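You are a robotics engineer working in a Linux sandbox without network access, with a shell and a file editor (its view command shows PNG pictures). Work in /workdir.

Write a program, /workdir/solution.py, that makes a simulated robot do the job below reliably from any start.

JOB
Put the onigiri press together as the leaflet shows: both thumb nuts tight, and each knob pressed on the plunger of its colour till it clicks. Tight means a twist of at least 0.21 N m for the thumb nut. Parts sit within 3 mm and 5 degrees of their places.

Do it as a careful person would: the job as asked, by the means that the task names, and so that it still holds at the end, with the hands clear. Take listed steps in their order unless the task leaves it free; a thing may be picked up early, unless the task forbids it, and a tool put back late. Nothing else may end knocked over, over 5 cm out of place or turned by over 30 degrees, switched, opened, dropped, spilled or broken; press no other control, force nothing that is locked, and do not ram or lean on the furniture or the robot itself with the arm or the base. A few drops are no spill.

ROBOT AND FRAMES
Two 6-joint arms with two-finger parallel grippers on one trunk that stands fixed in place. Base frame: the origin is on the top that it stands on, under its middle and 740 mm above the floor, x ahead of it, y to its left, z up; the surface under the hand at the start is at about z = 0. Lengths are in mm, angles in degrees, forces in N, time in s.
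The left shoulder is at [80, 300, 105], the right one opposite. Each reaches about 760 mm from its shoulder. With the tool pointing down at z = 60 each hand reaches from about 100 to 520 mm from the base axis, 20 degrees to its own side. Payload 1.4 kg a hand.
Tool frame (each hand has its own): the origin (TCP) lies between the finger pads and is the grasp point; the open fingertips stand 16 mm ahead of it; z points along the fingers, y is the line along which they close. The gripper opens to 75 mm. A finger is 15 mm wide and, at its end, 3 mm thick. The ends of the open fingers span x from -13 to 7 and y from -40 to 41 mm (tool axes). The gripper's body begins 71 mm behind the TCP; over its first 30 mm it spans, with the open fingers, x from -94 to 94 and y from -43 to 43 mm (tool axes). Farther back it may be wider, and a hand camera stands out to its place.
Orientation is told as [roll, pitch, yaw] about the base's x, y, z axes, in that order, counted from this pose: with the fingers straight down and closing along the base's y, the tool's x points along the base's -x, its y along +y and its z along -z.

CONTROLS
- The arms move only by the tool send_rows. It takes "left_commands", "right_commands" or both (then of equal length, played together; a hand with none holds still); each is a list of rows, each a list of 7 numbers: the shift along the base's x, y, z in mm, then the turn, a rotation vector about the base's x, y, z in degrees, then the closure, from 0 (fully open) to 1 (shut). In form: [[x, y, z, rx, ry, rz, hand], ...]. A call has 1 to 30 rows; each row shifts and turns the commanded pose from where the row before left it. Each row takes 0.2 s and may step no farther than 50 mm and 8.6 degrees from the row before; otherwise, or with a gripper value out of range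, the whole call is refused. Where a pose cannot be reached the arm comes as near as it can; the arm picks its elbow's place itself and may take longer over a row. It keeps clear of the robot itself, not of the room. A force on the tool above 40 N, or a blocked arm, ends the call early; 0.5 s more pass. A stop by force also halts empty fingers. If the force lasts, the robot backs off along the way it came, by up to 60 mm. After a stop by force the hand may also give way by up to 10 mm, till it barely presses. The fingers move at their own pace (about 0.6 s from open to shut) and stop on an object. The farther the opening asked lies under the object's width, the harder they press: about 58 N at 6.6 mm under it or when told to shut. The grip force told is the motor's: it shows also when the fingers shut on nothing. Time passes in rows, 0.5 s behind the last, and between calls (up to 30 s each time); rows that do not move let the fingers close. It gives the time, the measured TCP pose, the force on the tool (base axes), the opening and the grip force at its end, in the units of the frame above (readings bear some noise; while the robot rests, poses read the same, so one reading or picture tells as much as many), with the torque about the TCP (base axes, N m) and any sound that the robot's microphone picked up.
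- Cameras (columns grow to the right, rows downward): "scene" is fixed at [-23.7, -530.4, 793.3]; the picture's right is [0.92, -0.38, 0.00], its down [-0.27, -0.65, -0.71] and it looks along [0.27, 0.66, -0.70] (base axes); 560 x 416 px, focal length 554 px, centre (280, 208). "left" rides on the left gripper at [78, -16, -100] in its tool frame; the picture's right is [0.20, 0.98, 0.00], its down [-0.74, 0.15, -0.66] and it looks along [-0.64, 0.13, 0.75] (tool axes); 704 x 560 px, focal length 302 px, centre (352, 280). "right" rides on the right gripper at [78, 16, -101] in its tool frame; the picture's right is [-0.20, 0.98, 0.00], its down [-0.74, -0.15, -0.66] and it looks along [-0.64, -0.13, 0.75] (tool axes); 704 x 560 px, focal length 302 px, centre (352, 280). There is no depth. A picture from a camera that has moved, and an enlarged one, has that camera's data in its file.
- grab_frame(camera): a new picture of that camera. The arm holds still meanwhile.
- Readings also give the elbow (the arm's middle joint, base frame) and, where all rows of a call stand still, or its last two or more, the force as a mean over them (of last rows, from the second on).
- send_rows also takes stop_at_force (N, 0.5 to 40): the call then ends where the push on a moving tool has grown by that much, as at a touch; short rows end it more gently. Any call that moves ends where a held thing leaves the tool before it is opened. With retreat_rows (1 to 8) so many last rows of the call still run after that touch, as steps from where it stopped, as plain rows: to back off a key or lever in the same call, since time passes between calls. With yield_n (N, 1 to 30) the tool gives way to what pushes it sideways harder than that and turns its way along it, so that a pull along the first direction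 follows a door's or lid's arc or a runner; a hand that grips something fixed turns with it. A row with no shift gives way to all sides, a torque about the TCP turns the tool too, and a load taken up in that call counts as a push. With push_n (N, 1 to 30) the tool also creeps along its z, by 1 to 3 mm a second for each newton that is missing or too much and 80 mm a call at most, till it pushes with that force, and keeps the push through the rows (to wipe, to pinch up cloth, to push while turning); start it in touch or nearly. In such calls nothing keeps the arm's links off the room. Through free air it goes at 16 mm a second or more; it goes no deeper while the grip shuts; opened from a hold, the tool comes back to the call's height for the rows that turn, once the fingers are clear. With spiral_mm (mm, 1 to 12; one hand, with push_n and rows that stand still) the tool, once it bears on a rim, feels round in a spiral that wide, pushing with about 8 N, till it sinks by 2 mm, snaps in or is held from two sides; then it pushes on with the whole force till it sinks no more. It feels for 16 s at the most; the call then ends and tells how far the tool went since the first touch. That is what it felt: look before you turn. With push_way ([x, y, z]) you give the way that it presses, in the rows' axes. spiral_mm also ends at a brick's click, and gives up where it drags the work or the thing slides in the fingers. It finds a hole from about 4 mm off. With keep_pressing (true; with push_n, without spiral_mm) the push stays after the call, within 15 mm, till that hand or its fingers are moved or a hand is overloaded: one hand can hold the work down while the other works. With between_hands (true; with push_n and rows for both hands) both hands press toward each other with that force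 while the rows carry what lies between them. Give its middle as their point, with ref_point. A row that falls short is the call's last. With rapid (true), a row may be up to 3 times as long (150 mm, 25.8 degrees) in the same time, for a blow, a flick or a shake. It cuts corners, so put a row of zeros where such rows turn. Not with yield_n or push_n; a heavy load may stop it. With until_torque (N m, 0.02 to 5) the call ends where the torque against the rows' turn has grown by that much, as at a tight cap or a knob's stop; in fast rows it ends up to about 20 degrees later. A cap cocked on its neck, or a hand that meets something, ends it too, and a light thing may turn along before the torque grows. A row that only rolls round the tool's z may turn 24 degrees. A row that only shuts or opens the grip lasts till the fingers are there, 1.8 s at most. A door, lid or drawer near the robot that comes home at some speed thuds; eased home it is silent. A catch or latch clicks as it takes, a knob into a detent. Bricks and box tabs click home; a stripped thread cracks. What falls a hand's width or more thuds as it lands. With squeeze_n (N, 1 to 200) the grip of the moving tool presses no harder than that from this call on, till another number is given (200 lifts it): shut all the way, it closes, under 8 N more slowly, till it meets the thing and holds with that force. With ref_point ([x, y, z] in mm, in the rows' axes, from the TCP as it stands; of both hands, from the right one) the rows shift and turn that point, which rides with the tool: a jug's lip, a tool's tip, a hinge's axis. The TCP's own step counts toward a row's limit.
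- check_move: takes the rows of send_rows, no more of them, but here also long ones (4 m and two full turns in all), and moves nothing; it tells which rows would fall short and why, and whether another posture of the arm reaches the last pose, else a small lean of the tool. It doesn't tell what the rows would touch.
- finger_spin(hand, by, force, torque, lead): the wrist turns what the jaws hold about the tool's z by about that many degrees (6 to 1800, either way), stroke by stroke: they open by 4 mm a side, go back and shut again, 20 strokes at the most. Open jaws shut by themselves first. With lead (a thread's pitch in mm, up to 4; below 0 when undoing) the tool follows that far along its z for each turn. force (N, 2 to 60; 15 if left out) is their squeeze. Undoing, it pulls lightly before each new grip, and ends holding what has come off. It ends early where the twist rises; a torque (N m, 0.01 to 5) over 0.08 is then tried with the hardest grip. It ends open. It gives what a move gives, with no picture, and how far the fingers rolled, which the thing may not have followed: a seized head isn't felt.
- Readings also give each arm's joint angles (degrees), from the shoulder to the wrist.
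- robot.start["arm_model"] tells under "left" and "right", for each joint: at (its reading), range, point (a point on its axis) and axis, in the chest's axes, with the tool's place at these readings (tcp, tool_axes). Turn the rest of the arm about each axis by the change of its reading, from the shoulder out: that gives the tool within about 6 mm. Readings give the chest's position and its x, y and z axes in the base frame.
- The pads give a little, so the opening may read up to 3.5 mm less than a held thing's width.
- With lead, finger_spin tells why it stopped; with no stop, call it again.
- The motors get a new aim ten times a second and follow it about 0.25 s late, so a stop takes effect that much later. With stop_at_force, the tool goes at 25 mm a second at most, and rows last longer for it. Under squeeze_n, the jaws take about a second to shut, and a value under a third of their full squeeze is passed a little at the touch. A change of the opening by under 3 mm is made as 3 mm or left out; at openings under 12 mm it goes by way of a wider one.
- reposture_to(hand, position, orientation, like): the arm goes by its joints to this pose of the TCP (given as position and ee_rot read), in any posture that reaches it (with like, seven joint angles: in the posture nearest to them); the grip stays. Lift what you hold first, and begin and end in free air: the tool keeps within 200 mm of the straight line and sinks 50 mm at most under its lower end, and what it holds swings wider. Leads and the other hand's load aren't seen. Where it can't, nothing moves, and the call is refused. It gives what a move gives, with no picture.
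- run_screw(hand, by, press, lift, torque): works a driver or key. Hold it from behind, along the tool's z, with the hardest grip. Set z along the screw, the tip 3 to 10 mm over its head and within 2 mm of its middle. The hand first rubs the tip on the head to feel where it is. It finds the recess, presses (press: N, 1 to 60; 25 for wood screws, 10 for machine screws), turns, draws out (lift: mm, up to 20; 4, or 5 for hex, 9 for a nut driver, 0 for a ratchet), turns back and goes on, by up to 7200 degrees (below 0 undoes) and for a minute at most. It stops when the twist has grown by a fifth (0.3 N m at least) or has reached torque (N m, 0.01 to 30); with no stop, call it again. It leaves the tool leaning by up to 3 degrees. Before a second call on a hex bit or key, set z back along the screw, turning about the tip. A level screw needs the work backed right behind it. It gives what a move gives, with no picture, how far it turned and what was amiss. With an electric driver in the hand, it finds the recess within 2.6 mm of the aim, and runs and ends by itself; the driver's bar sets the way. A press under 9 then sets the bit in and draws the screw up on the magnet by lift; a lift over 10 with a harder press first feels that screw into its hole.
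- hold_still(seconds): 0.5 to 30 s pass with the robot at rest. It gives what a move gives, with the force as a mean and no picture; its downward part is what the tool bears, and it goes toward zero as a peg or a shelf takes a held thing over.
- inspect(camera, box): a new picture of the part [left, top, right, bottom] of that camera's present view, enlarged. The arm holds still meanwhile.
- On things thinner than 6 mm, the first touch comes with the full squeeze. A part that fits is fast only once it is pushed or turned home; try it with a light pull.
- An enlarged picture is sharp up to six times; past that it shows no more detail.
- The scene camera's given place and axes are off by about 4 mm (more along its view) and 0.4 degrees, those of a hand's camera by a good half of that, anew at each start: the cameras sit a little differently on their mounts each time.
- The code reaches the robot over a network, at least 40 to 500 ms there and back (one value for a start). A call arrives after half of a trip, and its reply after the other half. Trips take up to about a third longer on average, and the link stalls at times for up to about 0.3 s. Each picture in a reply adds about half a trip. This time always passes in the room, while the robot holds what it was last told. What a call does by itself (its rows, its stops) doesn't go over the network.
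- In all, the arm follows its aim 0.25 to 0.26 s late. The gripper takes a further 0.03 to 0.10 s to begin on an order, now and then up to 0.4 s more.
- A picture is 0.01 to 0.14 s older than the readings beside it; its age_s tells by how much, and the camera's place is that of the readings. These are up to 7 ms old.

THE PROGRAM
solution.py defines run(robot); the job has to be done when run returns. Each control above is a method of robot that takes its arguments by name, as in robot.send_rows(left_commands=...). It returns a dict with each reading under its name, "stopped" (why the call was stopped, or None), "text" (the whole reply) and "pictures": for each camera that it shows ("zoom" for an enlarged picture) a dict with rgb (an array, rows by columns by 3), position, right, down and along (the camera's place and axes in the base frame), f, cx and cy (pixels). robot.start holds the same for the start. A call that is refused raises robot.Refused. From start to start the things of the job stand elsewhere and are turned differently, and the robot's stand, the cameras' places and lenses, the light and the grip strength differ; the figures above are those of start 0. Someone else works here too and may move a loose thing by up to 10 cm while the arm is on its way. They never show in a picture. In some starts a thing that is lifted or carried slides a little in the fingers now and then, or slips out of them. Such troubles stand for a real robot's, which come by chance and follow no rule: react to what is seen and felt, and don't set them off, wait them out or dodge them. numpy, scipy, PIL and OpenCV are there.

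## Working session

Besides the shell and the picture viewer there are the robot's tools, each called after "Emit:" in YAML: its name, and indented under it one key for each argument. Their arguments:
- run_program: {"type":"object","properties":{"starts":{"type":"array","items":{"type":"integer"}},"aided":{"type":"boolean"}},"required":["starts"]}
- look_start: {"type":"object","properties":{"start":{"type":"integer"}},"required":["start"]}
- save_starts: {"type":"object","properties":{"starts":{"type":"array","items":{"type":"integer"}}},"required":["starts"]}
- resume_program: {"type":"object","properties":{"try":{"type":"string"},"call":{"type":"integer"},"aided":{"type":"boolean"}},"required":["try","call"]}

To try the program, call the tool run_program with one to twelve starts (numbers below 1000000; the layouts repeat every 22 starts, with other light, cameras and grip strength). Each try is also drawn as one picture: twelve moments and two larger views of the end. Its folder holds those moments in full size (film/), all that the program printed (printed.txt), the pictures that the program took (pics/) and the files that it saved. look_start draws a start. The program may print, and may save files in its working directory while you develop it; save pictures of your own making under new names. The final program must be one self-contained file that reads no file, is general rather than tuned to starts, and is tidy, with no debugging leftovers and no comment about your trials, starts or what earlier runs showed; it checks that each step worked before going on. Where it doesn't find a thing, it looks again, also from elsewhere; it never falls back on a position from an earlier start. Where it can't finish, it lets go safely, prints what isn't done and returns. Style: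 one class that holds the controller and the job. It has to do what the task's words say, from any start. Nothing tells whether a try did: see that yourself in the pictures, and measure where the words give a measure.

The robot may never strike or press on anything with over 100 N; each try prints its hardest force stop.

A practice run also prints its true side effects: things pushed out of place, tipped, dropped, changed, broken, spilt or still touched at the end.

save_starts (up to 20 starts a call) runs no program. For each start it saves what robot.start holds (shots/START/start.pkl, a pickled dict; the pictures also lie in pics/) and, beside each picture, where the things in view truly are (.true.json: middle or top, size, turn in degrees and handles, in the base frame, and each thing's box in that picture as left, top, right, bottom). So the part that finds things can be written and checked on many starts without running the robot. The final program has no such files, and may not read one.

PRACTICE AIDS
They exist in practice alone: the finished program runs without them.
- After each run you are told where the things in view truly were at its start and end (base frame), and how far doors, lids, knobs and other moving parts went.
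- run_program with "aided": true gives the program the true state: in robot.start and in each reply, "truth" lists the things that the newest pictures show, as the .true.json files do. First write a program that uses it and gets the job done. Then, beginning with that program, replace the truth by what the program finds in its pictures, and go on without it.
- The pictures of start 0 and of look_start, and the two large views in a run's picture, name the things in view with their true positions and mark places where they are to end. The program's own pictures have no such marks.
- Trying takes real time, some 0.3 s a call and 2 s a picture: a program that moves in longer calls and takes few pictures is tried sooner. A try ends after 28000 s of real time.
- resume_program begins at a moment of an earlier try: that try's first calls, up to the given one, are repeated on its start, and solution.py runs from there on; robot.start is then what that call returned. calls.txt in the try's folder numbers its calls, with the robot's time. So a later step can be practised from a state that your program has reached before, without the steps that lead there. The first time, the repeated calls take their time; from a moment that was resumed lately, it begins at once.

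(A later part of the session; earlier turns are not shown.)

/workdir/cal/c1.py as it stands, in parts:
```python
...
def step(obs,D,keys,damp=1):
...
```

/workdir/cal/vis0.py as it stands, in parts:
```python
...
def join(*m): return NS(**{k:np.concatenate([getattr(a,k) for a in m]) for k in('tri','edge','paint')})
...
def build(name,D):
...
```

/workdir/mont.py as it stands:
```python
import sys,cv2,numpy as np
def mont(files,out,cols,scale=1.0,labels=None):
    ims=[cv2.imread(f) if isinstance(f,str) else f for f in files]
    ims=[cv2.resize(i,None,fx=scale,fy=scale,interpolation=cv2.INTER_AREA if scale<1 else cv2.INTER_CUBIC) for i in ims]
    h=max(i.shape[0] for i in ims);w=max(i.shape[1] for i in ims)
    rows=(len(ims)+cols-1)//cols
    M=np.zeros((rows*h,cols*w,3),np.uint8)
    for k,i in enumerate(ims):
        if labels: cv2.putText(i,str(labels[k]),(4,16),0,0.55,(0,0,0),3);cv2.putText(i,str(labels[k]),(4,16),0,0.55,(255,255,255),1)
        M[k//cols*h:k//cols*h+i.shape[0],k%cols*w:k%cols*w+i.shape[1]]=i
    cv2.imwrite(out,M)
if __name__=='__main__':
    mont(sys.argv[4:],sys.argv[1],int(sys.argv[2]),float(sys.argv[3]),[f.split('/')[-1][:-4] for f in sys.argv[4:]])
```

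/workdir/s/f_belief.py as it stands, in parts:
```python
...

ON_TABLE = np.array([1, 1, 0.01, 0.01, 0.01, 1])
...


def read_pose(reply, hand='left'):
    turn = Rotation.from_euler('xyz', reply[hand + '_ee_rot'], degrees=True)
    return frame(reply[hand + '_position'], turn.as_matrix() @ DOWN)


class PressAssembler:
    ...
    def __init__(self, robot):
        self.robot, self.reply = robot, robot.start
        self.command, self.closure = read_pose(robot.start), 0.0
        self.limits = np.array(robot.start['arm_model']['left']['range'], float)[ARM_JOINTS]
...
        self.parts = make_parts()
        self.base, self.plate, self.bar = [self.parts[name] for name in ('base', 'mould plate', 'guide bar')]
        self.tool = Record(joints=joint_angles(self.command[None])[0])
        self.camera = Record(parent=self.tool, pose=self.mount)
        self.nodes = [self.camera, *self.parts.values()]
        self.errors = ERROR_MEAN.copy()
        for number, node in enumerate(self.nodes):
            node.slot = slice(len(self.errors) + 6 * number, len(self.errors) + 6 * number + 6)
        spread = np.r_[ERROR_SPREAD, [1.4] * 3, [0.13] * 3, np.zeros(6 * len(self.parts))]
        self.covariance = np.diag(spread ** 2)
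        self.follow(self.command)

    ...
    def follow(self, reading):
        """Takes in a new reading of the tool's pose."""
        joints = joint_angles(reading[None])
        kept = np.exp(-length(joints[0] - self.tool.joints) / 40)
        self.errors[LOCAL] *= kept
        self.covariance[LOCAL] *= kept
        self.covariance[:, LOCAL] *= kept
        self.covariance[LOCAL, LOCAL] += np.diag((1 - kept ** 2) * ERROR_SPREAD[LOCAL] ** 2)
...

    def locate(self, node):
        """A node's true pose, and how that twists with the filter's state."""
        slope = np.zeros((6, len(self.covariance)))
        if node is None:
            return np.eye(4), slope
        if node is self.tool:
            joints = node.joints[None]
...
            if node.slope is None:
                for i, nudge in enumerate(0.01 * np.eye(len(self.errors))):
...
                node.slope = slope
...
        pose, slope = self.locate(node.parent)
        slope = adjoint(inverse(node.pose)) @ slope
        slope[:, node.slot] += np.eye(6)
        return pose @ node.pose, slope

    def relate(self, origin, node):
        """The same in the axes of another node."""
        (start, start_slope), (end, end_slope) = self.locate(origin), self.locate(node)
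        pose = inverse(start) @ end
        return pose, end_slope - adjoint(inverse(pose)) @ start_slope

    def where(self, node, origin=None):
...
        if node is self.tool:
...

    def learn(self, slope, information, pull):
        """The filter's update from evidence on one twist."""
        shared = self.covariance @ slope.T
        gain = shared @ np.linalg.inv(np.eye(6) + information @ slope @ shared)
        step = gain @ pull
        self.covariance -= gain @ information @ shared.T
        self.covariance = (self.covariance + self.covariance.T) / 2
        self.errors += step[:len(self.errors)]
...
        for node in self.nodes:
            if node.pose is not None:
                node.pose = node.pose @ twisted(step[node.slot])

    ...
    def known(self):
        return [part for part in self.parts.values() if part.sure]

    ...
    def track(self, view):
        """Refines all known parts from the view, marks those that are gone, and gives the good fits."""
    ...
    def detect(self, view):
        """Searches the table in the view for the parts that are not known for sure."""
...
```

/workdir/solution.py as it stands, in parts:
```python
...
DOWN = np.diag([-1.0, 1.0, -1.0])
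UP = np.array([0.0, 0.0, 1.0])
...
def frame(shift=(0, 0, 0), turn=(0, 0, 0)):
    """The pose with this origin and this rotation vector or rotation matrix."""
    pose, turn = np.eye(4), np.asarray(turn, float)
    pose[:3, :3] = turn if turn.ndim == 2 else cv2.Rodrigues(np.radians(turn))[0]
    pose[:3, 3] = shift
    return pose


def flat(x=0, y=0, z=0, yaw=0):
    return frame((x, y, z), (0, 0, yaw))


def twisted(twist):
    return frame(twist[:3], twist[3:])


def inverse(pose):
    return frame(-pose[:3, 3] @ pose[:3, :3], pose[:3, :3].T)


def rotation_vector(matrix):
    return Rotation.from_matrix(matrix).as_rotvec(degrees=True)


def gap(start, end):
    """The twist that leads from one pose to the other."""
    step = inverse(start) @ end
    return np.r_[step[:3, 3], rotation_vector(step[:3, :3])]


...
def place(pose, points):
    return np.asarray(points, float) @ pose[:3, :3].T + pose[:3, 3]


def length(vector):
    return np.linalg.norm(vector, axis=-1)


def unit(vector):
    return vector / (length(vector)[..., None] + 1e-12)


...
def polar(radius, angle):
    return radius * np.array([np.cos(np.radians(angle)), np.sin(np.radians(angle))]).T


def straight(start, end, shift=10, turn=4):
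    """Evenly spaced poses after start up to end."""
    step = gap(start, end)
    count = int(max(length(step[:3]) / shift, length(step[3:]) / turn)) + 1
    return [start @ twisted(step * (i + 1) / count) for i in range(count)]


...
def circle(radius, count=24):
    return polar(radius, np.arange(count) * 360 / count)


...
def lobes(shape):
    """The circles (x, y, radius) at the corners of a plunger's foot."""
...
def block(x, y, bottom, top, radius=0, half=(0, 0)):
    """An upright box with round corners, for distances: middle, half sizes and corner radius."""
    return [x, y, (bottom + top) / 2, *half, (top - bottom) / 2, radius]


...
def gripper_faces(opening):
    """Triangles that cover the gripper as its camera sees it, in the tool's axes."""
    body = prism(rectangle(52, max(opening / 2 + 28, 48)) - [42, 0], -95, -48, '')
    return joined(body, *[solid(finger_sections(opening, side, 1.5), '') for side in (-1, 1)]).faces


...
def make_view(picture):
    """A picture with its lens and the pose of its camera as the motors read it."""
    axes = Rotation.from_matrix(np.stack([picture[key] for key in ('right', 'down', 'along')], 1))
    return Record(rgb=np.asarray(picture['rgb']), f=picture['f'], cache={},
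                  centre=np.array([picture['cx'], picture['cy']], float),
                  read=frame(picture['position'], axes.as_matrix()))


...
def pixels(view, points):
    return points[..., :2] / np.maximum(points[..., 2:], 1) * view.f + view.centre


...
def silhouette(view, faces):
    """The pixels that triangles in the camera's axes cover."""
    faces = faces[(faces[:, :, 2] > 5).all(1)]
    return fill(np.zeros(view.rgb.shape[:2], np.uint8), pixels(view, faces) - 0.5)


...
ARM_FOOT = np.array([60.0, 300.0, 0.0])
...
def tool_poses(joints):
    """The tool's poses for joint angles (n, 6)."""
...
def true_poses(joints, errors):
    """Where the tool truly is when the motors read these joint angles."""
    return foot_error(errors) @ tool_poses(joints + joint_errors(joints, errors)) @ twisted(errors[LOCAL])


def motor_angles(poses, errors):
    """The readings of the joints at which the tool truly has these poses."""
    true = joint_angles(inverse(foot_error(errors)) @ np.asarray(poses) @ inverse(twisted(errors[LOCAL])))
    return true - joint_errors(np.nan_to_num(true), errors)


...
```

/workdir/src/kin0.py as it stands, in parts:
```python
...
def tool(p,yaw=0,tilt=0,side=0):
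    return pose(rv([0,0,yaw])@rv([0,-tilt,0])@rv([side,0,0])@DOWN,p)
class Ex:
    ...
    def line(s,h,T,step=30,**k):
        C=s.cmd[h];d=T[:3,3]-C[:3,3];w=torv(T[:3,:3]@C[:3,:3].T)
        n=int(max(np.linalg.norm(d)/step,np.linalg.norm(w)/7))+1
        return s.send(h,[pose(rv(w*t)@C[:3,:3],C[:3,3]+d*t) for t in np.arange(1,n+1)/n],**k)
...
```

```bash
cd /workdir
cat > s/e_room.py <<'E'
# ---------------------------------------------------------------- room to move, and ways to grip

LEAFLET_LEAN = 36
ROBOT_BLOCKS = np.array([block(60, 300, 0, 150, 62), block(60, -300, 0, 400, 90), block(0, 0, 0, 900, 50)])

# For each kind: the height at which it is gripped, the point between the pads that goes there,
# and the shifts of the grip along the part.
GRIPS = {'plate': (6, (0, 0, 12), (0, -30, 30)), 'bar': (6, (0, 0, 12), (0, -32, 32, -63, 63)),
         'ring': (25, (-3, 0, 5), (0,)), 'plunger': (56, (-3, 0, 4), (0,)),
         'nut': (12, (-2, 0, 8), (0,)), 'knob': (21.5, (-2, 0, 5), (0,))}


def block_distances(points, blocks):
    """How far each point (..., 3) lies outside the nearest of the blocks."""
    beyond = abs(points[..., None, :] - blocks[:, :3]) - blocks[:, 3:6]
    level = beyond[..., :2]
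    outside = np.stack([length(np.maximum(level, 0)) + np.minimum(level.max(-1), 0) - blocks[:, 6],
                        beyond[..., 2]], -1)
    return (length(np.maximum(outside, 0)) + np.minimum(outside.max(-1), 0)).min(-1)


def gripper_balls(opening):
    """Balls (x, y, z, radius) that outline the gripper and its camera, in the tool's axes."""
    balls = []
    for z in (16, 11, 5, -2, -10, -20, -30, -40, -50):
        back, thick = np.interp(z, (-50, -6, 16), (-56, -21, -5.5)), np.interp(z, (-50, -6, 16), (24, 8, 3))
        balls += [(x, side * (opening / 2 + y), z, 0) for side in (-1, 1) for y in (0, thick)
                  for x in np.linspace(back, 6, 3 if z > -25 else 5)]
    wide = max(opening / 2 + 25, 43) - 8
    balls += [(x, y, z, 8) for x in np.linspace(-86, -2, 7) for y in np.linspace(-wide, wide, 7)
              for z in (-60, -92)]
    balls += [(80, -16, -101, 19), (50, -12, -118, 16), (20, -6, -125, 16),
              (-44, 0, -125, 40), (-44, 0, -170, 46)]
    return np.array(balls, float)


def part_balls(part):
    """The same for a part, in its own axes."""
    points = [part.corners[::max(len(part.corners) // 70, 1)]]
    for x, y, z, a, b, height, radius in part.blocks:
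        levels = np.linspace(z - height, z + height, int(height // 6) + 2)
        around = circle(radius, 8) if radius else [(u, v) for u in np.linspace(-a, a, 23) for v in (-b, 0, b)]
        points.append([(x + u, y + v, level) for u, v in around for level in levels])
    points = np.concatenate(points)
    return np.c_[points, np.zeros(len(points))]


def closing_lines(part):
    """The directions along which the part can be gripped: (angle, middle of the grip, width)."""
    if part.kind in ('plate', 'bar'):
        return [(angle, np.array([shift, 0.0]), 2 * part.blocks[0, 4])
                for angle in (90, 270) for shift in GRIPS[part.kind][2]]
    if part.kind == 'nut':
        return [(angle + 22.5, np.zeros(2), 28.7) for angle in range(0, 360, 45)]
    if part.kind != 'ring' or part.shape == 'round':
        width = {'ring': 50, 'plunger': 12, 'knob': 31.2}[part.kind]
        return [(angle, np.zeros(2), width) for angle in range(0, 360, 15)]
    lines, corners = [], np.array(lobes(part.shape))
    for angle in range(30, 360, 60) if part.shape == 'triangle' else (0, 40, 140, 180, 220, 320):
        way = polar(1, angle)
        ends = [corners[:, :2] @ (side * way) + corners[:, 2] + 4 for side in (1, -1)]
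        rounded = int(np.sum(ends[1] > ends[1].max() - 1) == 1)
        touched = corners[ends[rounded].argmax(), :2]
        middle = touched + way * ((ends[0].max() - ends[1].max()) / 2 - touched @ way)
        lines.append((angle, middle, ends[0].max() + ends[1].max()))
    return lines


def grips(part, tilts=range(-40, 45, 5)):
    """All ways to grip the part: the tool's pose in the part's axes, tilted about the closing line."""
    height, pads, _ = GRIPS[part.kind]
    ways = []
    for angle, middle, width in closing_lines(part):
        for tilt in tilts:
            pose = flat(*middle, height, angle - 90) @ frame(turn=(0, -tilt, 0)) @ frame(turn=DOWN)
            lowest = min(place(pose @ frame(np.negative(pads)), [(6, 0, 16), (-5.5, 0, 16)])[:, 2])
            pose = flat(z=max(2.5 - lowest, 0)) @ pose @ frame(np.negative(pads))
            ways.append(Record(pose=pose, width=width, tilt=tilt,
                               cost=(tilt / (25 if tilt > 0 else 35)) ** 2 + length(middle) / 50))
    return ways


E
cat > s/g_motion.py <<'E'
    # ------------------------------------------------------------ planning

    def held(self):
        return next((part for part in self.parts.values() if part.parent is self.tool), None)

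    def margins(self, joints):
        """How far each posture lies inside the joints' limits; below 0 it is out of reach."""
        room = np.minimum(joints - self.limits[:, 0], self.limits[:, 1] - joints).min(-1)
        return np.nan_to_num(room, nan=-90)

    def balls(self, opening=None):
        """The outline of the gripper with what it holds, in the tool's axes."""
        balls, part = gripper_balls(self.reply['left_opening'] if opening is None else opening), self.held()
        if part:
            load = part_balls(part)
            balls = np.r_[balls, np.c_[place(part.pose, load[:, :3]), load[:, 3]]]
        return balls

    def clearances(self, poses, balls, ignore=()):
        """For each tool pose, the balls' distance from the things in the room and from the table."""
        poses = np.asarray(poses)
        points, radii = balls[:, :3] @ poses[:, :3, :3].transpose(0, 2, 1) + poses[:, None, :3, 3], balls[:, 3]
        slant = np.radians(LEAFLET_LEAN)
        distances = np.minimum(block_distances(points, ROBOT_BLOCKS) - 4,
                               (self.leaflet - points[..., 0]) * np.cos(slant) + points[..., 2] * np.sin(slant))
        for part in self.parts.values():
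            if part.pose is not None and part.parent is not self.tool and not any(part is other for other in ignore):
                local = place(inverse(self.where(part)), points)
                near = (abs(local - part.middle) < abs(part.corners - part.middle).max(0) + 70).all(-1)
                distances[near] = np.minimum(distances[near], block_distances(local[near], part.blocks))
        return (distances - radii).min(1), (points[..., 2] - radii).min(1)

    def raised(self, pose, height, balls):
        """A posture above the pose with all balls over that height, leaning outward if it must."""
        outward = unit((pose[:3, 3] - ARM_FOOT) * [1, 1, 0])
        options = []
        for slide, tilt in [(slide, tilt) for tilt in range(0, 64, 4) for slide in (0, -30, 30, 60)]:
            turned = frame(pose[:3, 3] + slide * outward, frame(turn=tilt * np.cross(outward, UP))[:3, :3] @ pose[:3, :3])
            lowest = (place(turned, balls[:, :3])[:, 2] - balls[:, 3]).min()
            options.append((tilt + abs(slide), flat(z=max(height - lowest, 0)) @ turned))
        options = [option for _, option in sorted(options, key=lambda option: option[0])]
        joints = motor_angles(options, self.errors)
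        fine = (self.margins(joints) > 1.5) & (self.clearances(options, balls)[0] > 8)
        return joints[fine.argmax()] if fine.any() else None

    def route(self, goal):
        """Postures from the present one to the goal that pass over all that stands on the table."""
        balls, start = self.balls(), self.tool.joints
        ends = true_poses(np.array([start, goal]), self.errors)
        end_room, end_height = self.clearances(ends, balls)
        for height in (0, 105, 135, 165, 200, 240):
            corners = [start, *[self.raised(end, height, balls) for end in ends if height], goal]
            if any(corner is None for corner in corners):
                continue
            path = np.concatenate([np.linspace(a, b, int(abs(b - a).max() / 1.5) + 2)
                                   for a, b in zip(corners, corners[1:])])
            poses = true_poses(path, self.errors)
            room, above = self.clearances(poses, balls)
            sideways = length((poses[:, None, :2, 3] - ends[:, :2, 3]))
            turned = abs(path[:, None, 5] - [start[5], goal[5]])
            away = np.maximum(sideways + turned / 2 - 15, 0)
            need_room = np.minimum(18, (np.minimum(end_room - 1.5, 10) + 0.15 * away).min(1))
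            need_height = np.minimum(98, (end_height - 3 + 0.8 * np.maximum(away - 25, 0)).min(1))
            if (room > need_room).all() and (above > need_height).all():
                return path
        return None

    # ------------------------------------------------------------ moving

    def take(self, reply):
        """Takes in the readings of a reply."""
        self.reply = reply
        self.follow(read_pose(reply))
        return reply

    def send(self, readings, closures=None, **options):
        """Commands these poses, one a row. Gives False if the robot stopped early."""
        rows, command = [], self.command
        for number, pose in enumerate(readings):
            turn = rotation_vector(pose[:3, :3] @ command[:3, :3].T)
            self.closure = self.closure if closures is None else closures[number]
            rows.append([*map(float, (pose - command)[:3, 3]), *map(float, turn), float(self.closure)])
            command = pose
        for first in range(0, len(rows), 30):
            self.take(self.robot.send_rows(left_commands=rows[first:first + 30], **options))
            if self.reply['stopped']:
                self.command = self.tool.reading
                return False
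        self.command = command
        return True

    def rows_along(self, path, shift=32, turn=7.5):
        """Poses a row apart along a dense path of postures, with a gentle start and end."""
        poses = np.concatenate([[self.command], tool_poses(path)[1:]])
        steps = [gap(a, b) for a, b in zip(poses, poses[1:])]
        progress = np.r_[0, np.cumsum([max(length(step[:3]) / shift, length(step[3:]) / turn, 1e-6) for step in steps])]
        count = int(progress[-1] + 2)
        paces = np.r_[0.5, np.ones(count - 2), 0.5]
        rows = []
        for mark in np.cumsum(paces) / paces.sum() * progress[-1]:
            i = min(np.searchsorted(progress, mark), len(steps)) - 1
            rows.append(poses[i] @ twisted(steps[i] * (mark - progress[i]) / (progress[i + 1] - progress[i])))
        return rows

    def travel(self, goal):
        """Goes to a posture through free air."""
        path = self.route(goal)
        if path is None:
            raise Trouble('no free way for the arm')
        if not self.send(self.rows_along(path)):
            raise Trouble('the arm was stopped: %s' % self.reply['stopped'])

    def readings_for(self, poses):
        joints = motor_angles(poses, self.errors)
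        if self.margins(joints).min() < -0.5:
            raise Trouble('a pose is out of reach')
        return tool_poses(joints)

    def glide(self, goal, shift=12, **options):
        """Moves the tool straight to a true pose. Gives False if it was stopped."""
        return self.send(straight(self.command, self.readings_for([goal])[0], shift), **options)

    def settle(self, goal, tolerance=0.4):
        """Brings the tool onto a true pose close by, against the friction of its joints."""
        for _ in range(5):
            reading = self.readings_for([goal])[0]
            miss = gap(self.tool.reading, reading)
            if length(miss[:3]) < tolerance and length(miss[3:]) < 1.5 * tolerance:
                return
            if not self.send(straight(self.command, self.command @ twisted(miss))):
                raise Trouble('the arm was stopped: %s' % self.reply['stopped'])

    def open_to(self, opening):
        self.send([self.command] * 2, [np.clip(1 - opening / 75.5, 0, 1)] * 2)

    # ------------------------------------------------------------ looking

    def look(self, *parts):
        """Takes a picture, enlarged to these parts if any are named, and learns from it."""
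        box = None
        if parts:
            points = np.concatenate([place(self.where(part, self.camera), part.corners) for part in parts])
            spots = np.clip(pixels(self.lens, points[points[:, 2] > 20]), 0, self.frame_size)
            low, high = (spots.min(0), spots.max(0)) if len(spots) else (0, self.frame_size)
            size = np.clip(((high - low + 50) / self.frame_size).max(), 0.3, 1) * self.frame_size
            corner = np.clip((low + high - size) / 2, 0, self.frame_size - size)
            if size[0] < 0.85 * self.frame_size[0]:
                box = [int(value) for value in (*corner, *(corner + size))]
        reply = self.robot.inspect(camera='left', box=box) if box else self.robot.grab_frame(camera='left')
        view = make_view(reply['pictures']['zoom' if box else 'left'])
        self.follow(view.read @ inverse(self.mount))
        fits = self.track(view)
        self.detect(view)
        return fits

    def in_view(self, joints, points):
        """For each posture and point, how well the camera would see it, from 0 to 1."""
        cameras = true_poses(joints, self.errors) @ self.camera.pose
        rays = points - cameras[:, None, :3, 3]
        seen = rays @ cameras[:, :3, :3]
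        covered = silhouette(self.lens, place(inverse(self.camera.pose), gripper_faces(self.reply['left_opening'])))
        if self.held():
            covered |= silhouette(self.lens, place(self.where(self.held(), self.camera), self.held().mesh.faces))
        room = cv2.distanceTransform(np.pad(1 - covered[1:-1, 1:-1], 1), cv2.DIST_L2, 3)
        room[420:] = 0
        spots = np.int32(np.clip(pixels(self.lens, seen), 0, self.frame_size - 1))
        free = room[spots[..., 1], spots[..., 0]] * seen[..., 2] / self.lens.f
        steep = -unit(rays)[..., 2]
        behind = np.min([block_distances(points - share * rays, ROBOT_BLOCKS) for share in (0.15, 0.3, 0.5)], 0)
        return (np.clip((free - 10) / 45, 0, 1) * np.clip((steep - 0.35) / 0.4, 0, 1)
                * np.clip((620 - length(rays)) / 220, 0, 1) * (behind > 10)), length(rays)

    def view_points(self, points, weights=None, close=False):
        """Goes to a posture from which the camera sees many of the points, and not the last one again."""
        random = np.random.default_rng(len(self.visited))
        joints = random.uniform([-115, -50, 15, 30, 50, -110], [115, 60, 135, 86, 130, 110], (5000, 6))
        joints[:, 3] = np.minimum(random.uniform(150, 195, len(joints)) - joints[:, 1:3].sum(1), 85)
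        joints = joints[(self.margins(joints) > 2) & (joints[:, 1:4].sum(1) > 145)]
        poses, balls = true_poses(joints, self.errors), self.balls()
        joints = joints[(poses[:, 2, :3] @ balls[:, :3].T + poses[:, 2, 3:] - balls[:, 3]).min(1) > 112]
        worth, distance = self.in_view(joints, points)
        worth = worth * (np.clip(1.3 - distance / 700, 0, 1) if close else 1)
        worth = np.average(worth, 1, weights)
        effort = abs((joints - self.tool.joints) * [1.5, 1, 1, 1, 1, 0.7]).max(1)
        worth = worth * (1 - effort / 500)
        for earlier in self.visited[-3:]:
            worth *= 0.6 + 0.4 * np.clip(abs(joints - earlier).max(1) / 30, 0, 1)
        for best in np.argsort(-worth)[:40]:
            room = self.clearances(true_poses(joints[[best]], self.errors), balls)[0][0]
            if room > 25 and self.route(joints[best]) is not None:
                self.visited.append(joints[best])
                return self.travel(joints[best])
        raise Trouble('no place to look from')

    def survey(self, wanted):
        """Looks round until the wanted parts are found, first where they seem or were last seen to be."""
        grid = np.array([(x, y, 15) for x in range(20, 600, 45) for y in range(-260, 800, 45)], float)
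        grid = grid[(length(grid - ARM_FOOT) < 660) & (block_distances(grid, ROBOT_BLOCKS) > 25)]
        unseen, checked = np.ones(len(grid)), {}
        for _ in range(24):
            missing = [part for part in wanted if not part.sure]
            if not missing:
                return True
            hinted = [part for part in missing if part.pose is not None and checked.get(part.name, 0) < 2]
            if hinted:
                part = min(hinted, key=lambda part: length((self.where(part) - self.where(self.tool))[:2, 3]))
                checked[part.name] = checked.get(part.name, 0) + 1
                part.score *= 0.5
                self.view_points(place(self.where(part), part.corners[::len(part.corners) // 8]), close=True)
            else:
                likely = np.ones(len(grid))
                if self.base.pose is not None:
                    likely += 4 * (abs(grid[:, 1] - self.base.pose[1, 3] + 40) < 300) * (grid[:, 0] < self.leaflet)
                self.view_points(grid, unseen * likely)
            self.look()
            unseen *= 1 - 0.9 * self.in_view(self.tool.joints[None], grid)[0][0] ** 2
            self.place_leaflet()
        return all(part.sure for part in wanted)

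    def place_leaflet(self):
        """The leaflet stands behind all the parts."""
        if self.bar.sure:
            farthest = max(place(self.where(part), part.corners)[:, 0].max() for part in self.known())
            self.reached = max(self.reached, farthest)
            self.leaflet = self.reached + 10

E
python3 - <<'E'
s=open('/workdir/s/f_belief.py').read()
s=s.replace('''ON_TABLE = np.array([1, 1, 0.01, 0.01, 0.01, 1])
''','''ON_TABLE = np.array([1, 1, 0.01, 0.01, 0.01, 1])
Trouble = RuntimeError
''')
s=s.replace('''        self.mount = inverse(self.command) @ make_view(robot.start['pictures']['left']).read
''','''        self.lens = make_view(robot.start['pictures']['left'])
        self.frame_size = np.array(self.lens.rgb.shape[1::-1], float)
        self.mount = inverse(self.command) @ self.lens.read
        self.leaflet, self.reached, self.visited = 520, 0, []
''')
s=s.replace('''        return self.relate(origin, node)[0]
''','''        if origin is not None:
            return inverse(self.where(origin)) @ self.where(node)
        if node is self.tool:
            return self.locate(node)[0]
        return node.pose if node.parent is None else self.where(node.parent) @ node.pose
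''')
s=s.replace('''            joints = node.joints[None]
            pose = true_poses(joints, self.errors)[0]
            if node.slope is None:
                for i, nudge in enumerate(0.01 * np.eye(len(self.errors))):
                    slope[:, i] = gap(pose, true_poses(joints, self.errors + nudge)[0]) / 0.01
                node.slope = slope
            return pose, node.slope
''','''            joints = node.joints[None]
            if node.true is None:
                node.true = true_poses(joints, self.errors)[0]
            if node.slope is None:
                for i, nudge in enumerate(0.01 * np.eye(len(self.errors))):
                    slope[:, i] = gap(node.true, true_poses(joints, self.errors + nudge)[0]) / 0.01
                node.slope = slope
            return node.true, node.slope
''')
s=s.replace("self.tool.joints, self.tool.reading, self.tool.slope = joints[0], reading, None","self.tool.joints, self.tool.reading = joints[0], reading\n        self.tool.true = self.tool.slope = None")
s=s.replace("        self.errors += step[:len(self.errors)]\n","        self.errors += step[:len(self.errors)]\n        self.tool.true = None\n")
open('/workdir/s/f_belief.py','w').write(s)
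E
cat > s/z_dev.py <<'E'

# ---------------------------------------------------------------- DEV ONLY
import time, pickle, os, traceback
np.set_printoptions(precision=2, suppress=True, linewidth=200)
class Spy:
    def __init__(s, robot): s.r = robot; s.start = robot.start; s.Refused = robot.Refused; s.n = 0; s.t = 0; s.last = None
    def __getattr__(s, name):
        def call(**k):
            s.n += 1; r = getattr(s.r, name)(**k); s.t = r.get('time_s', s.t); s.last = r
            if name not in ('grab_frame', 'inspect'):
                t = r['text']; extra = [l for l in t.splitlines() if not l.startswith(('left_', 'right_', 'time_s', 'chest'))]
                if extra or r.get('stopped'): LOG('   <', name, r.get('stopped'), ' | '.join(extra)[:300])
            return r
        return call
LOGF = open('log.txt', 'w'); SPY = []
def LOG(*a):
    print(f'[{SPY[0].n} t{SPY[0].t:.0f}]' if SPY else '', *a, file=LOGF, flush=True)
def six(T): return np.r_[T[:3, 3], rotation_vector(T[:3, :3])]
class Dev(PressAssembler):
    npic = 0
    def __init__(s, robot):
        SPY.append(Spy(robot)); s.notes = []; super().__init__(SPY[0])
    def note(s, view, part, fit, contrast=None):
        s.view = view
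        if fit is not None: s.notes.append((part, fit, contrast))
    def look(s, *a, **k):
        s.notes = []; s.view = None; t0 = time.process_time(); fits = super().look(*a, **k)
        if s.view is not None:
            im = s.view.rgb[..., ::-1].copy()
            for part, fit, contrast in s.notes:
                if contrast is None or fit.good:
                    for (u, v), e in zip(pixels(s.view, place(fit.pose, fit.points)), fit.errors):
                        cv2.circle(im, (int(u * 8 - 4), int(v * 8 - 4)), 7, ((255, 0, 0) if fit.good else (0, 0, 255)) if abs(e) < 1.2 else (0, 0, 0), -1, cv2.LINE_AA, 3)
            cv2.imwrite(f'fit{SPY[0].n:04d}.jpg', im)
        LOG(f'  look x{(s.view.f if s.view else 0) / s.lens.f:.1f} {time.process_time() - t0:.1f}s', '; '.join(
            f"{''.join(w[:3] for w in p.name.split())}{'' if c is None else '?'}{'' if f.good else '!'} q{f.quality:.2f} v{f.share:.1f}" + (f' s{f.surprise:.0f}' if getattr(f, 'surprise', 0) > 6 else '') + (f' c{f.colour:.1f}' if f.colour < .6 else '')
            for p, f, c in s.notes if (c is None and f.share > .25) or f.good))
        return fits
    def state(s):
        for p in s.parts.values():
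            if p.pose is not None: LOG('    ', p.name, 'sure' if p.sure else 'hint', six(s.where(p)))
        LOG('    errors', s.errors, 'cam', gap(s.mount, s.camera.pose))
    def park_right(s):
        C = read_pose(s.robot.start, 'right'); rows = []
        for G in (frame((370, -297, 150), DOWN), flat(260, -420, 160, -30) @ frame(turn=DOWN)):
            for T in straight(C, G, 30, 7):
                rows.append([*map(float, (T - C)[:3, 3]), *map(float, rotation_vector(T[:3, :3] @ C[:3, :3].T)), 0.0]); C = T
        s.robot.send_rows(right_commands=rows)
E
cat > build.sh <<'E'
#!/bin/bash
# ./build.sh x/foo.py -> dev build with that script ; ./build.sh -> final build
cd /workdir
if [ -n "$1" ]; then cat s/[a-x]_*.py s/z_dev.py $1 > solution.py; else cat s/[a-y]_*.py > solution.py; fi
python3 -m py_compile solution.py && wc -l solution.py
E
chmod +x build.sh; mkdir -p x; cat > x/t1.py <<'E'
def run(robot):
    a = Dev(robot)
    try:
        a.park_right()
        a.glide(flat(z=25) @ a.where(a.tool))
        a.look()
        LOG('survey', a.survey(list(a.parts.values())), len(a.visited), 'cpu', time.process_time()); a.state()
        for q in a.visited: LOG(q.round())
        ring = a.parts['round ring']
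        T = flat(270, 250, 135) @ frame(turn=DOWN)
        a.travel(motor_angles([T], a.errors)[0])
        rnd = np.random.default_rng(0)
        for k in range(8):
            G = T @ twisted(rnd.normal(size=6) * [2, 2, 2, .3, .3, 1])
            R = a.readings_for([G])[0]
            for i in range(4):
                miss = gap(a.tool.reading, R)
                LOG('settle', k, i, miss, 'cmd', gap(a.tool.reading, a.command), a.reply['left_contact_force'])
                a.send(straight(a.command, a.command @ twisted(miss)))
    except Exception:
        LOG(traceback.format_exc())
E
./build.sh x/t1.py
```

```text
1224 solution.py
```

Emit:
run_program:
  starts: [0,11]

```text
start 0: the program ran to its end; ended at 135 s after 84 calls; force stops 0; side effects: none; picture: runs/012_start0/film.png
truly, at the start (base frame, mm): onigiri press base middle [350.0, 170.0, 57.0], turned -90.0 degrees; mould plate middle [466.0, 161.0, 9.0], turned -90.0 degrees; heart ring middle [191.0, 306.0, 18.0], turned 64.0 degrees; heart plunger middle [236.0, 131.0, 45.0], turned -85.0 degrees; triangle ring middle [384.0, 364.0, 18.0], turned 90.0 degrees; triangle plunger middle [257.0, -39.0, 45.0], turned -96.0 degrees; round ring middle [449.0, -56.0, 18.0], turned 137.0 degrees; round plunger middle [353.0, -85.0, 45.0], turned 124.0 degrees; guide bar middle [532.0, 115.0, 6.0], turned -92.0 degrees; pink knob middle [158.0, 206.0, 15.0], turned -42.0 degrees; yellow knob middle [243.0, 209.0, 15.0], turned 163.0 degrees; green knob middle [338.0, -13.0, 15.0], turned 94.0 degrees; thumb nut middle [462.0, 291.0, 9.0], turned -92.0 degrees; thumb nut middle [478.0, 348.0, 9.0], turned 67.0 degrees; green divider middle [320.0, -275.0, 25.0], turned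 -90.0 degrees; green divider middle [320.0, -235.0, 25.0], turned -90.0 degrees
truly, at the end (base frame, mm): onigiri press base middle [350.0, 170.0, 57.0], turned -90.0 degrees; mould plate middle [466.0, 161.0, 9.0], turned -90.0 degrees; heart ring middle [191.0, 306.0, 18.0], turned 64.0 degrees; heart plunger middle [236.0, 131.0, 45.0], turned -85.0 degrees; triangle ring middle [384.0, 364.0, 18.0], turned 90.0 degrees; round ring middle [449.0, -56.0, 18.0], turned 137.0 degrees; round plunger middle [353.0, -85.0, 45.0], turned 124.0 degrees; guide bar middle [532.0, 115.0, 6.0], turned -92.0 degrees; pink knob middle [158.0, 206.0, 15.0], turned -42.0 degrees; yellow knob middle [243.0, 209.0, 15.0], turned 163.0 degrees; green knob middle [338.0, -13.0, 15.0], turned 94.0 degrees; thumb nut middle [462.0, 291.0, 9.0], turned -92.0 degrees; thumb nut middle [478.0, 348.0, 9.0], turned 67.0 degrees; pink band middle [240.0, -390.0, 50.0], turned -90.0 degrees; bento box middle [370.0, -425.0, 23.0], turned -90.0 degrees; green divider middle [320.0, -275.0, 25.0], turned -90.0 degrees

start 11: the program ran to its end; ended at 83 s after 60 calls; force stops 0; side effects: none; picture: runs/012_start11/film.png
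truly, at the start (base frame, mm): onigiri press base middle [360.0, 513.0, 57.0], turned -89.0 degrees; mould plate middle [467.0, 475.0, 9.0], turned -88.0 degrees; heart ring middle [233.0, 554.0, 18.0], turned -172.0 degrees; heart plunger middle [280.0, 212.0, 45.0], turned -177.0 degrees; triangle ring middle [158.0, 382.0, 18.0], turned -144.0 degrees; triangle plunger middle [197.0, 291.0, 45.0], turned -38.0 degrees; round ring middle [372.0, 227.0, 18.0], turned -85.0 degrees; round plunger middle [449.0, 293.0, 45.0], turned -163.0 degrees; guide bar middle [540.0, 470.0, 6.0], turned -91.0 degrees; pink knob middle [198.0, 637.0, 15.0], turned 158.0 degrees; yellow knob middle [248.0, 446.0, 15.0], turned -29.0 degrees; green knob middle [505.0, 641.0, 15.0], turned 178.0 degrees; thumb nut middle [60.0, 514.0, 9.0], turned -156.0 degrees; thumb nut middle [361.0, 696.0, 9.0], turned 90.0 degrees; bento box middle [370.0, -125.0, 23.0], turned -90.0 degrees; bento lid middle [500.0, -125.0, 20.0], turned -92.0 degrees
truly, at the end (base frame, mm): onigiri press base middle [360.0, 513.0, 57.0], turned -89.0 degrees; mould plate middle [467.0, 475.0, 9.0], turned -88.0 degrees; heart ring middle [233.0, 554.0, 18.0], turned -172.0 degrees; heart plunger middle [280.0, 212.0, 45.0], turned -177.0 degrees; triangle ring middle [158.0, 382.0, 18.0], turned -144.0 degrees; triangle plunger middle [197.0, 291.0, 45.0], turned -38.0 degrees; round ring middle [372.0, 227.0, 18.0], turned -85.0 degrees; round plunger middle [449.0, 293.0, 45.0], turned -163.0 degrees; guide bar middle [540.0, 470.0, 6.0], turned -91.0 degrees; pink knob middle [198.0, 637.0, 15.0], turned 158.0 degrees; yellow knob middle [248.0, 446.0, 15.0], turned -29.0 degrees; green knob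 middle [505.0, 641.0, 15.0], turned 178.0 degrees; thumb nut middle [60.0, 514.0, 9.0], turned -156.0 degrees; thumb nut middle [361.0, 696.0, 9.0], turned 90.0 degrees; green divider middle [320.0, 145.0, 25.0], turned -90.0 degrees; green divider middle [320.0, 105.0, 25.0], turned -90.0 degrees
```

```bash
cd /workdir; cut -c1-230 runs/012_start0/log.txt | head -75; grep -c look runs/012_start11/log.txt; grep survey runs/012_start11/log.txt
```

```text
[1 t2]    < send_rows None right joints allow a turn about the tool's z of: [120.0, -120.0]
[2 t3]    < send_rows None left joints allow a turn about the tool's z of: [120.0, -120.0]
[3 t3]   look x1.0 2.5s bas? q0.70 v0.5; moupla? q0.70 v0.9; guibar? q0.78 v0.6 c0.5; guibar? q0.82 v0.6 c0.5; tririn? q0.61 v1.0; secthunut? q0.57 v1.0; secthunut? q0.57 v1.0
[4 t8]    < send_rows None left joints allow a turn about the tool's z of: [110.0, -130.0]
[5 t8]   look x1.0 1.0s moupla q0.67 v1.0; tririn q0.48 v0.7; guibar? q0.74 v1.0 c0.5; rourin? q0.91 v0.8; secthunut? q0.43 v1.0
[6 t11]    < send_rows None left joints allow a turn about the tool's z of: [110.0, -130.0]
[7 t11]   look x1.0 0.2s moupla q0.71 v0.7; guibar q0.81 v0.7 c0.6; secthunut? q0.56 v1.0; secthunut? q0.46 v1.0
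[8 t14]    < send_rows None left joints allow a turn about the tool's z of: [150.0, -90.0]
[9 t14]   look x1.0 0.2s tririn q0.56 v0.5
[10 t17]    < send_rows None left joints allow a turn about the tool's z of: [70.0, -170.0]
[11 t17]   look x1.0 0.9s bas q0.63 v0.8; moupla q0.69 v1.0; guibar q0.77 v0.8 c0.5; rourin? q0.87 v1.0; grekno? q0.55 v0.6; secthunut? q0.59 v1.0; secthunut? q0.58 v1.0
[12 t21]    < send_rows None left joints allow a turn about the tool's z of: [150.0, -90.0]
[13 t21]   look x1.0 0.4s bas q0.58 v0.5; moupla q0.65 v0.9; guibar q0.77 v0.7 c0.5; rourin q0.75 v1.0; rouplu? q0.65 v1.0; grekno? q0.52 v1.0
[14 t23]    < send_rows None left joints allow a turn about the tool's z of: [190.0, -50.0]
[15 t23]   look x1.0 0.7s bas q0.53 v0.9; moupla q0.66 v0.3; guibar q0.71 v0.6 c0.5; tririn q0.65 v0.7; rourin q0.72 v0.6; rouplu q0.66 v1.0; heaplu? q0.77 v1.0; heaplu? q0.43 v1.0; triplu? q0.68 v0.9; grekno? q0.58 v1.0
[16 t25]    < send_rows None left joints allow a turn about the tool's z of: [30.0, -30.0]
[17 t25]   look x1.0 0.7s bas q0.59 v0.4; moupla q0.65 v0.5; heaplu q0.76 v1.0; rourin q0.72 v0.4; rouplu q0.68 v1.0; hearin? q0.75 v1.0; hearin? q0.60 v1.0; pinkno? q0.63 v1.0; triplu? q0.70 v1.0; yelkno? q0.70 v0.7; grekno? q0.6
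[18 t28]    < send_rows None left joints allow a turn about the tool's z of: [230.0, -20.0]
[19 t28]   look x1.0 0.3s bas q0.70 v0.8; moupla q0.70 v1.0; guibar q0.77 v0.9 c0.5; hearin q0.69 v1.0; pinkno q0.61 v1.0; tririn q0.80 v0.7; yelkno? q0.74 v1.0
[20 t32]    < send_rows None left joints allow a turn about the tool's z of: [220.0, -20.0]
[21 t32]   look x1.0 0.3s bas q0.69 v0.6; moupla q0.64 v0.3; guibar q0.83 v0.7 c0.6; heaplu q0.79 v0.9; triplu q0.75 v1.0; yelkno q0.63 v1.0; rourin q0.65 v1.0; rouplu q0.74 v1.0; grekno q0.54 v1.0
[22 t36]    < send_rows None left joints allow a turn about the tool's z of: [240.0, -10.0]
[23 t36]   look x1.0 0.2s bas q0.58 v0.9; heaplu q0.74 v1.0; pinkno q0.56 v1.0; tririn q0.54 v1.0; yelkno q0.58 v1.0; secthunut? q0.52 v1.0; secthunut? q0.54 v1.0
[24 t41]    < send_rows None left joints allow a turn about the tool's z of: [10.0, -10.0]
[25 t41]   look x1.0 0.2s triplu q0.83 v1.0; rourin q0.61 v0.5; rouplu q0.70 v1.0; grekno q0.59 v1.0; secthunut? q0.48 v0.7
[26 t46]    < send_rows None left joints allow a turn about the tool's z of: [70.0, -20.0]
[27 t46]   look x1.0 0.1s hearin q0.61 v0.7
[28 t52]    < send_rows None left joints allow a turn about the tool's z of: [210.0, -30.0]
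[29 t52]   look x1.0 0.1s triplu q0.61 v1.0
[30 t57]    < send_rows None left joints allow a turn about the tool's z of: [30.0, -220.0]
[31 t57]   look x1.0 0.1s 
[32 t60]    < send_rows None left joints allow a turn about the tool's z of: [20.0, -80.0]
[33 t60]   look x1.0 0.1s 
[34 t64]    < send_rows None left joints allow a turn about the tool's z of: [10.0, -60.0]
[35 t64]   look x1.0 0.3s bas q0.64 v0.6; moupla q0.62 v0.9; guibar q0.78 v1.0 c0.6; hearin q0.64 v1.0; tririn q0.59 v0.8; secthunut? q0.47 v1.0
[36 t72]    < send_rows None left joints allow a turn about the tool's z of: [70.0, -20.0]
[37 t72]   look x1.0 0.3s bas q0.61 v0.7; moupla q0.71 v0.4; guibar q0.81 v0.5 c0.5; heaplu q0.77 v1.0; pinkno q0.61 v1.0; triplu q0.74 v1.0; rourin q0.70 v1.0; rouplu q0.56 v0.8; grekno q0.57 v1.0
[38 t77]    < send_rows None left joints allow a turn about the tool's z of: [30.0, -40.0]
[39 t77]   look x1.0 0.1s moupla q0.66 v0.5; tririn q0.79 v1.0
[40 t82]    < send_rows None left joints allow a turn about the tool's z of: [20.0, -230.0]
[41 t82]   look x1.0 0.3s bas q0.64 v0.6; moupla q0.68 v1.0; guibar q0.72 v1.0 c0.6; hearin q0.50 v0.5; pinkno! q0.52 v0.3; tririn q0.49 v1.0; yelkno q0.55 v1.0; rourin q0.88 v1.0; secthunut? q0.51 v1.0
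[42 t85]    < send_rows None left joints allow a turn about the tool's z of: [100.0, -150.0]
[43 t85]   look x1.0 0.3s guibar! q0.67 v0.4 c0.4; triplu q0.77 v1.0; rourin q0.86 v1.0; rouplu q0.69 v1.0; grekno q0.69 v1.0
[44 t91]    < send_rows None left joints allow a turn about the tool's z of: [30.0, -50.0]
[45 t91]   look x1.0 0.2s hearin q0.67 v1.0; pinkno q0.60 v1.0; triplu q0.71 v1.0; rouplu q0.79 v0.6; grekno q0.56 v0.5
[46 t97]    < send_rows None left joints allow a turn about the tool's z of: [0.0, 0.0]
[47 t97]   look x1.0 0.1s hearin q0.59 v0.5; tririn q0.47 v1.0; secthunut? q0.57 v1.0
[48 t101]    < send_rows None left joints allow a turn about the tool's z of: [250.0, 0.0]
[49 t101]   look x1.0 0.2s hearin q0.64 v1.0; heaplu q0.83 v0.7; pinkno q0.65 v1.0; tririn q0.59 v0.6; yelkno q0.74 v1.0
[50 t104]    < send_rows None left joints allow a turn about the tool's z of: [30.0, 0.0]
[51 t104]   look x1.0 0.1s hearin q0.67 v1.0; pinkno q0.68 v1.0
[51 t104] survey False 24 cpu 21.752249069
[51 t104]      base sure [340.3  166.88   0.01   0.21   0.03  89.73]
[51 t104]      mould plate sure [456.27 157.58  -0.03   0.17  -0.05 -90.04]
[51 t104]      guide bar sure [521.21 111.57  -0.07  -0.21  -0.27  87.67]
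[51 t104]      heart ring sure [182.14 303.56  -0.04  -0.07   0.09  61.63]
[51 t104]      heart plunger sure [226.41 128.78   0.2    0.03   0.   -85.09]
[51 t104]      pink knob sure [149.06 203.88  -0.11  -0.01   0.03  -0.59]
[51 t104]      triangle ring sure [379.91 360.79   0.1    0.07   0.19  89.4 ]
[51 t104]      triangle plunger sure [242.9  -40.92   0.1   -0.01  -0.    23.32]
[51 t104]      yellow knob sure [234.24 206.66  -0.11  -0.     0.     0.83]
[51 t104]      round ring sure [438.04 -59.75   0.     0.05   0.1    5.  ]
[51 t104]      round plunger sure [342.82 -88.05   0.07   0.03  -0.05  -1.31]
[51 t104]      green knob sure [326.99 -16.13  -0.13  -0.    -0.01   0.66]
[51 t104]      first thumb nut hint [454.21 288.5    0.     0.     0.    -1.42]
[51 t104]      second thumb nut hint [471.04 345.27   0.     0.     0.    17.04]
[51 t104]     errors [ 0.2   0.03  0.95  1.3   0.21  1.59  0.05 -0.02  0.29  1.07 -1.04 -2.66  0.15 -0.85 -0.01 -0.05  0.01 -0.15 -0.08 -0.05  0.01] cam [ 1.23  2.46 -2.48 -0.21 -0.03 -0.07]
[51 t104] [-2. 12. 87. 59. 72. -9.]
[51 t104] [ 11.  35.  52.  85. 114. -10.]
[51 t104] [-9. 37. 50. 74. 85. 27.]
[51 t104] [ -2.  13.  86.  68.  65. -44.]
[51 t104] [41. 20. 72. 64. 77. 30.]
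[51 t104] [50. 28. 62. 80. 93. 64.]
[51 t104] [53. 23. 66. 85. 92. 83.]
[51 t104] [ 43. -11.  99.  85. 116.  95.]
13
[27 t54] survey True 12 cpu 17.379312088
```

```bash
cd /workdir && sed -i "s/if not l.startswith(('left_', 'right_', 'time_s', 'chest'))/if not l.startswith(('left_', 'right_', 'time_s', 'chest', 'left joints', 'right joints'))/" s/z_dev.py; grep settle runs/012_start0/log.txt | cut -c1-170 | head -20; python3 mont.py v/a.png 2 1.2 runs/012_start0/fit0007.jpg runs/012_start0/fit0023.jpg; ls runs/012_start0 | head -40 | tr '\n' ' '
```

```text
[52 t110] settle 0 0 [ 0.62 -0.44  1.02 -0.   -0.53  0.74] cmd [ 0.41 -0.16 -0.09  0.04 -0.32  0.37] [0.7, 0.1, 0.6]
[53 t111] settle 0 1 [-0.4  -0.23 -0.06 -0.02 -0.14  0.13] cmd [ 0.   -0.4  -0.14  0.02 -0.45  0.5 ] [-0.8, 0.9, -0.8]
[54 t112] settle 0 2 [-0.08  0.26  0.13  0.07  0.26 -0.17] cmd [-0.08 -0.14 -0.02  0.1  -0.19  0.33] [0.7, 0.0, -0.1]
[55 t112] settle 0 3 [-0.2  -0.24  0.14 -0.02  0.16  0.03] cmd [-0.28 -0.38  0.12  0.08 -0.03  0.36] [0.0, 0.9, 0.4]
[56 t113] settle 1 0 [ 2.16  1.84 -2.65 -0.44  0.15 -0.29] cmd [-0.47 -0.62  0.26  0.06  0.14  0.39] [0.1, -0.5, 0.0]
[57 t114] settle 1 1 [-0.41  0.55 -0.46 -0.24 -0.55 -0.28] cmd [-0.91 -0.05 -0.2  -0.18 -0.41  0.11] [0.1, -0.3, -2.0]
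[58 t115] settle 1 2 [ 0.1  -0.05  0.54 -0.04 -0.05 -0.19] cmd [-0.81 -0.11  0.34 -0.22 -0.46 -0.08] [0.7, 0.1, 0.1]
[59 t116] settle 1 3 [ 0.49  0.03  0.23 -0.04  0.05 -0.19] cmd [-0.33 -0.07  0.57 -0.25 -0.41 -0.27] [0.7, 0.2, 0.4]
[60 t116] settle 2 0 [-6.84 -2.31 -0.61  0.34  0.07 -0.25] cmd [ 0.16 -0.24  0.8  -0.08 -0.35 -0.16] [-0.2, 0.6, 0.3]
[61 t117] settle 2 1 [-2.59 -0.81 -0.02  0.24  0.37  0.05] cmd [-2.42 -1.04  0.74  0.17  0.01 -0.1 ] [-0.8, 1.1, -0.7]
[62 t118] settle 2 2 [ 1.74  0.11  0.13 -0.05  0.17  0.15] cmd [-0.69 -0.92  0.86  0.11  0.18  0.05] [-1.0, 0.9, -0.7]
[63 t118] settle 2 3 [ 0.44  0.23  0.17  0.04 -0.13  0.06] cmd [-0.26 -0.68  1.02  0.16  0.05  0.1 ] [-1.2, 0.1, -0.6]
[64 t119] settle 3 0 [ 6.17  2.73  2.31  0.65 -0.18  0.72] cmd [ 0.39 -0.45  1.28  0.2  -0.08  0.16] [0.9, 0.0, -0.7]
[65 t120] settle 3 1 [-0.12  0.62  0.19  0.13 -0.09  0.22] cmd [ 0.26  0.19  1.49  0.34 -0.17  0.38] [2.6, -1.2, 2.0]
[66 t121] settle 3 2 [-0.46 -0.67  0.12 -0.18 -0.1  -0.18] cmd [-0.21 -0.47  1.62  0.16 -0.27  0.21] [0.9, -0.5, 0.6]
[67 t122] settle 3 3 [-0.26 -0.57  0.02 -0.18 -0.1  -0.18] cmd [-0.46 -1.05  1.63 -0.02 -0.37  0.03] [-0.1, -0.1, 0.2]
[68 t122] settle 4 0 [ 1.36 -2.47 -1.44 -0.62  0.3  -0.11] cmd [-0.01 -1.45  1.42  0.01 -0.16  0.05] [-2.7, 0.3, -0.4]
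[69 t123] settle 4 1 [-0.32  1.19 -1.14 -0.21  0.1   0.19] cmd [-0.32 -0.27  0.26 -0.21 -0.06  0.23] [-0.8, 0.7, -1.2]
[70 t124] settle 4 2 [-0.11  0.1   0.16 -0.02  0.1  -0.01] cmd [-0.43 -0.17  0.42 -0.23  0.04  0.22] [-0.6, 0.6, 0.2]
[71 t125] settle 4 3 [ 0.09  0.1  -0.04 -0.02  0.1   0.09] cmd [-0.35 -0.07  0.38 -0.24  0.14  0.31] [0.5, 0.6, 0.5]
calls.txt film film.png fit0003.jpg fit0005.jpg fit0007.jpg fit0009.jpg fit0011.jpg fit0013.jpg fit0015.jpg fit0017.jpg fit0019.jpg fit0021.jpg fit0023.jpg fit0025.jpg fit0027.jpg fit0029.jpg fit0031.jpg fit0033.jpg fit0035.jpg fit0037.jpg fit0039.jpg fit0041.jpg fit0043.jpg fit0045.jpg fit0047.jpg fit0049.jpg fit0051.jpg log.txt pics printed.txt solution.py 
```

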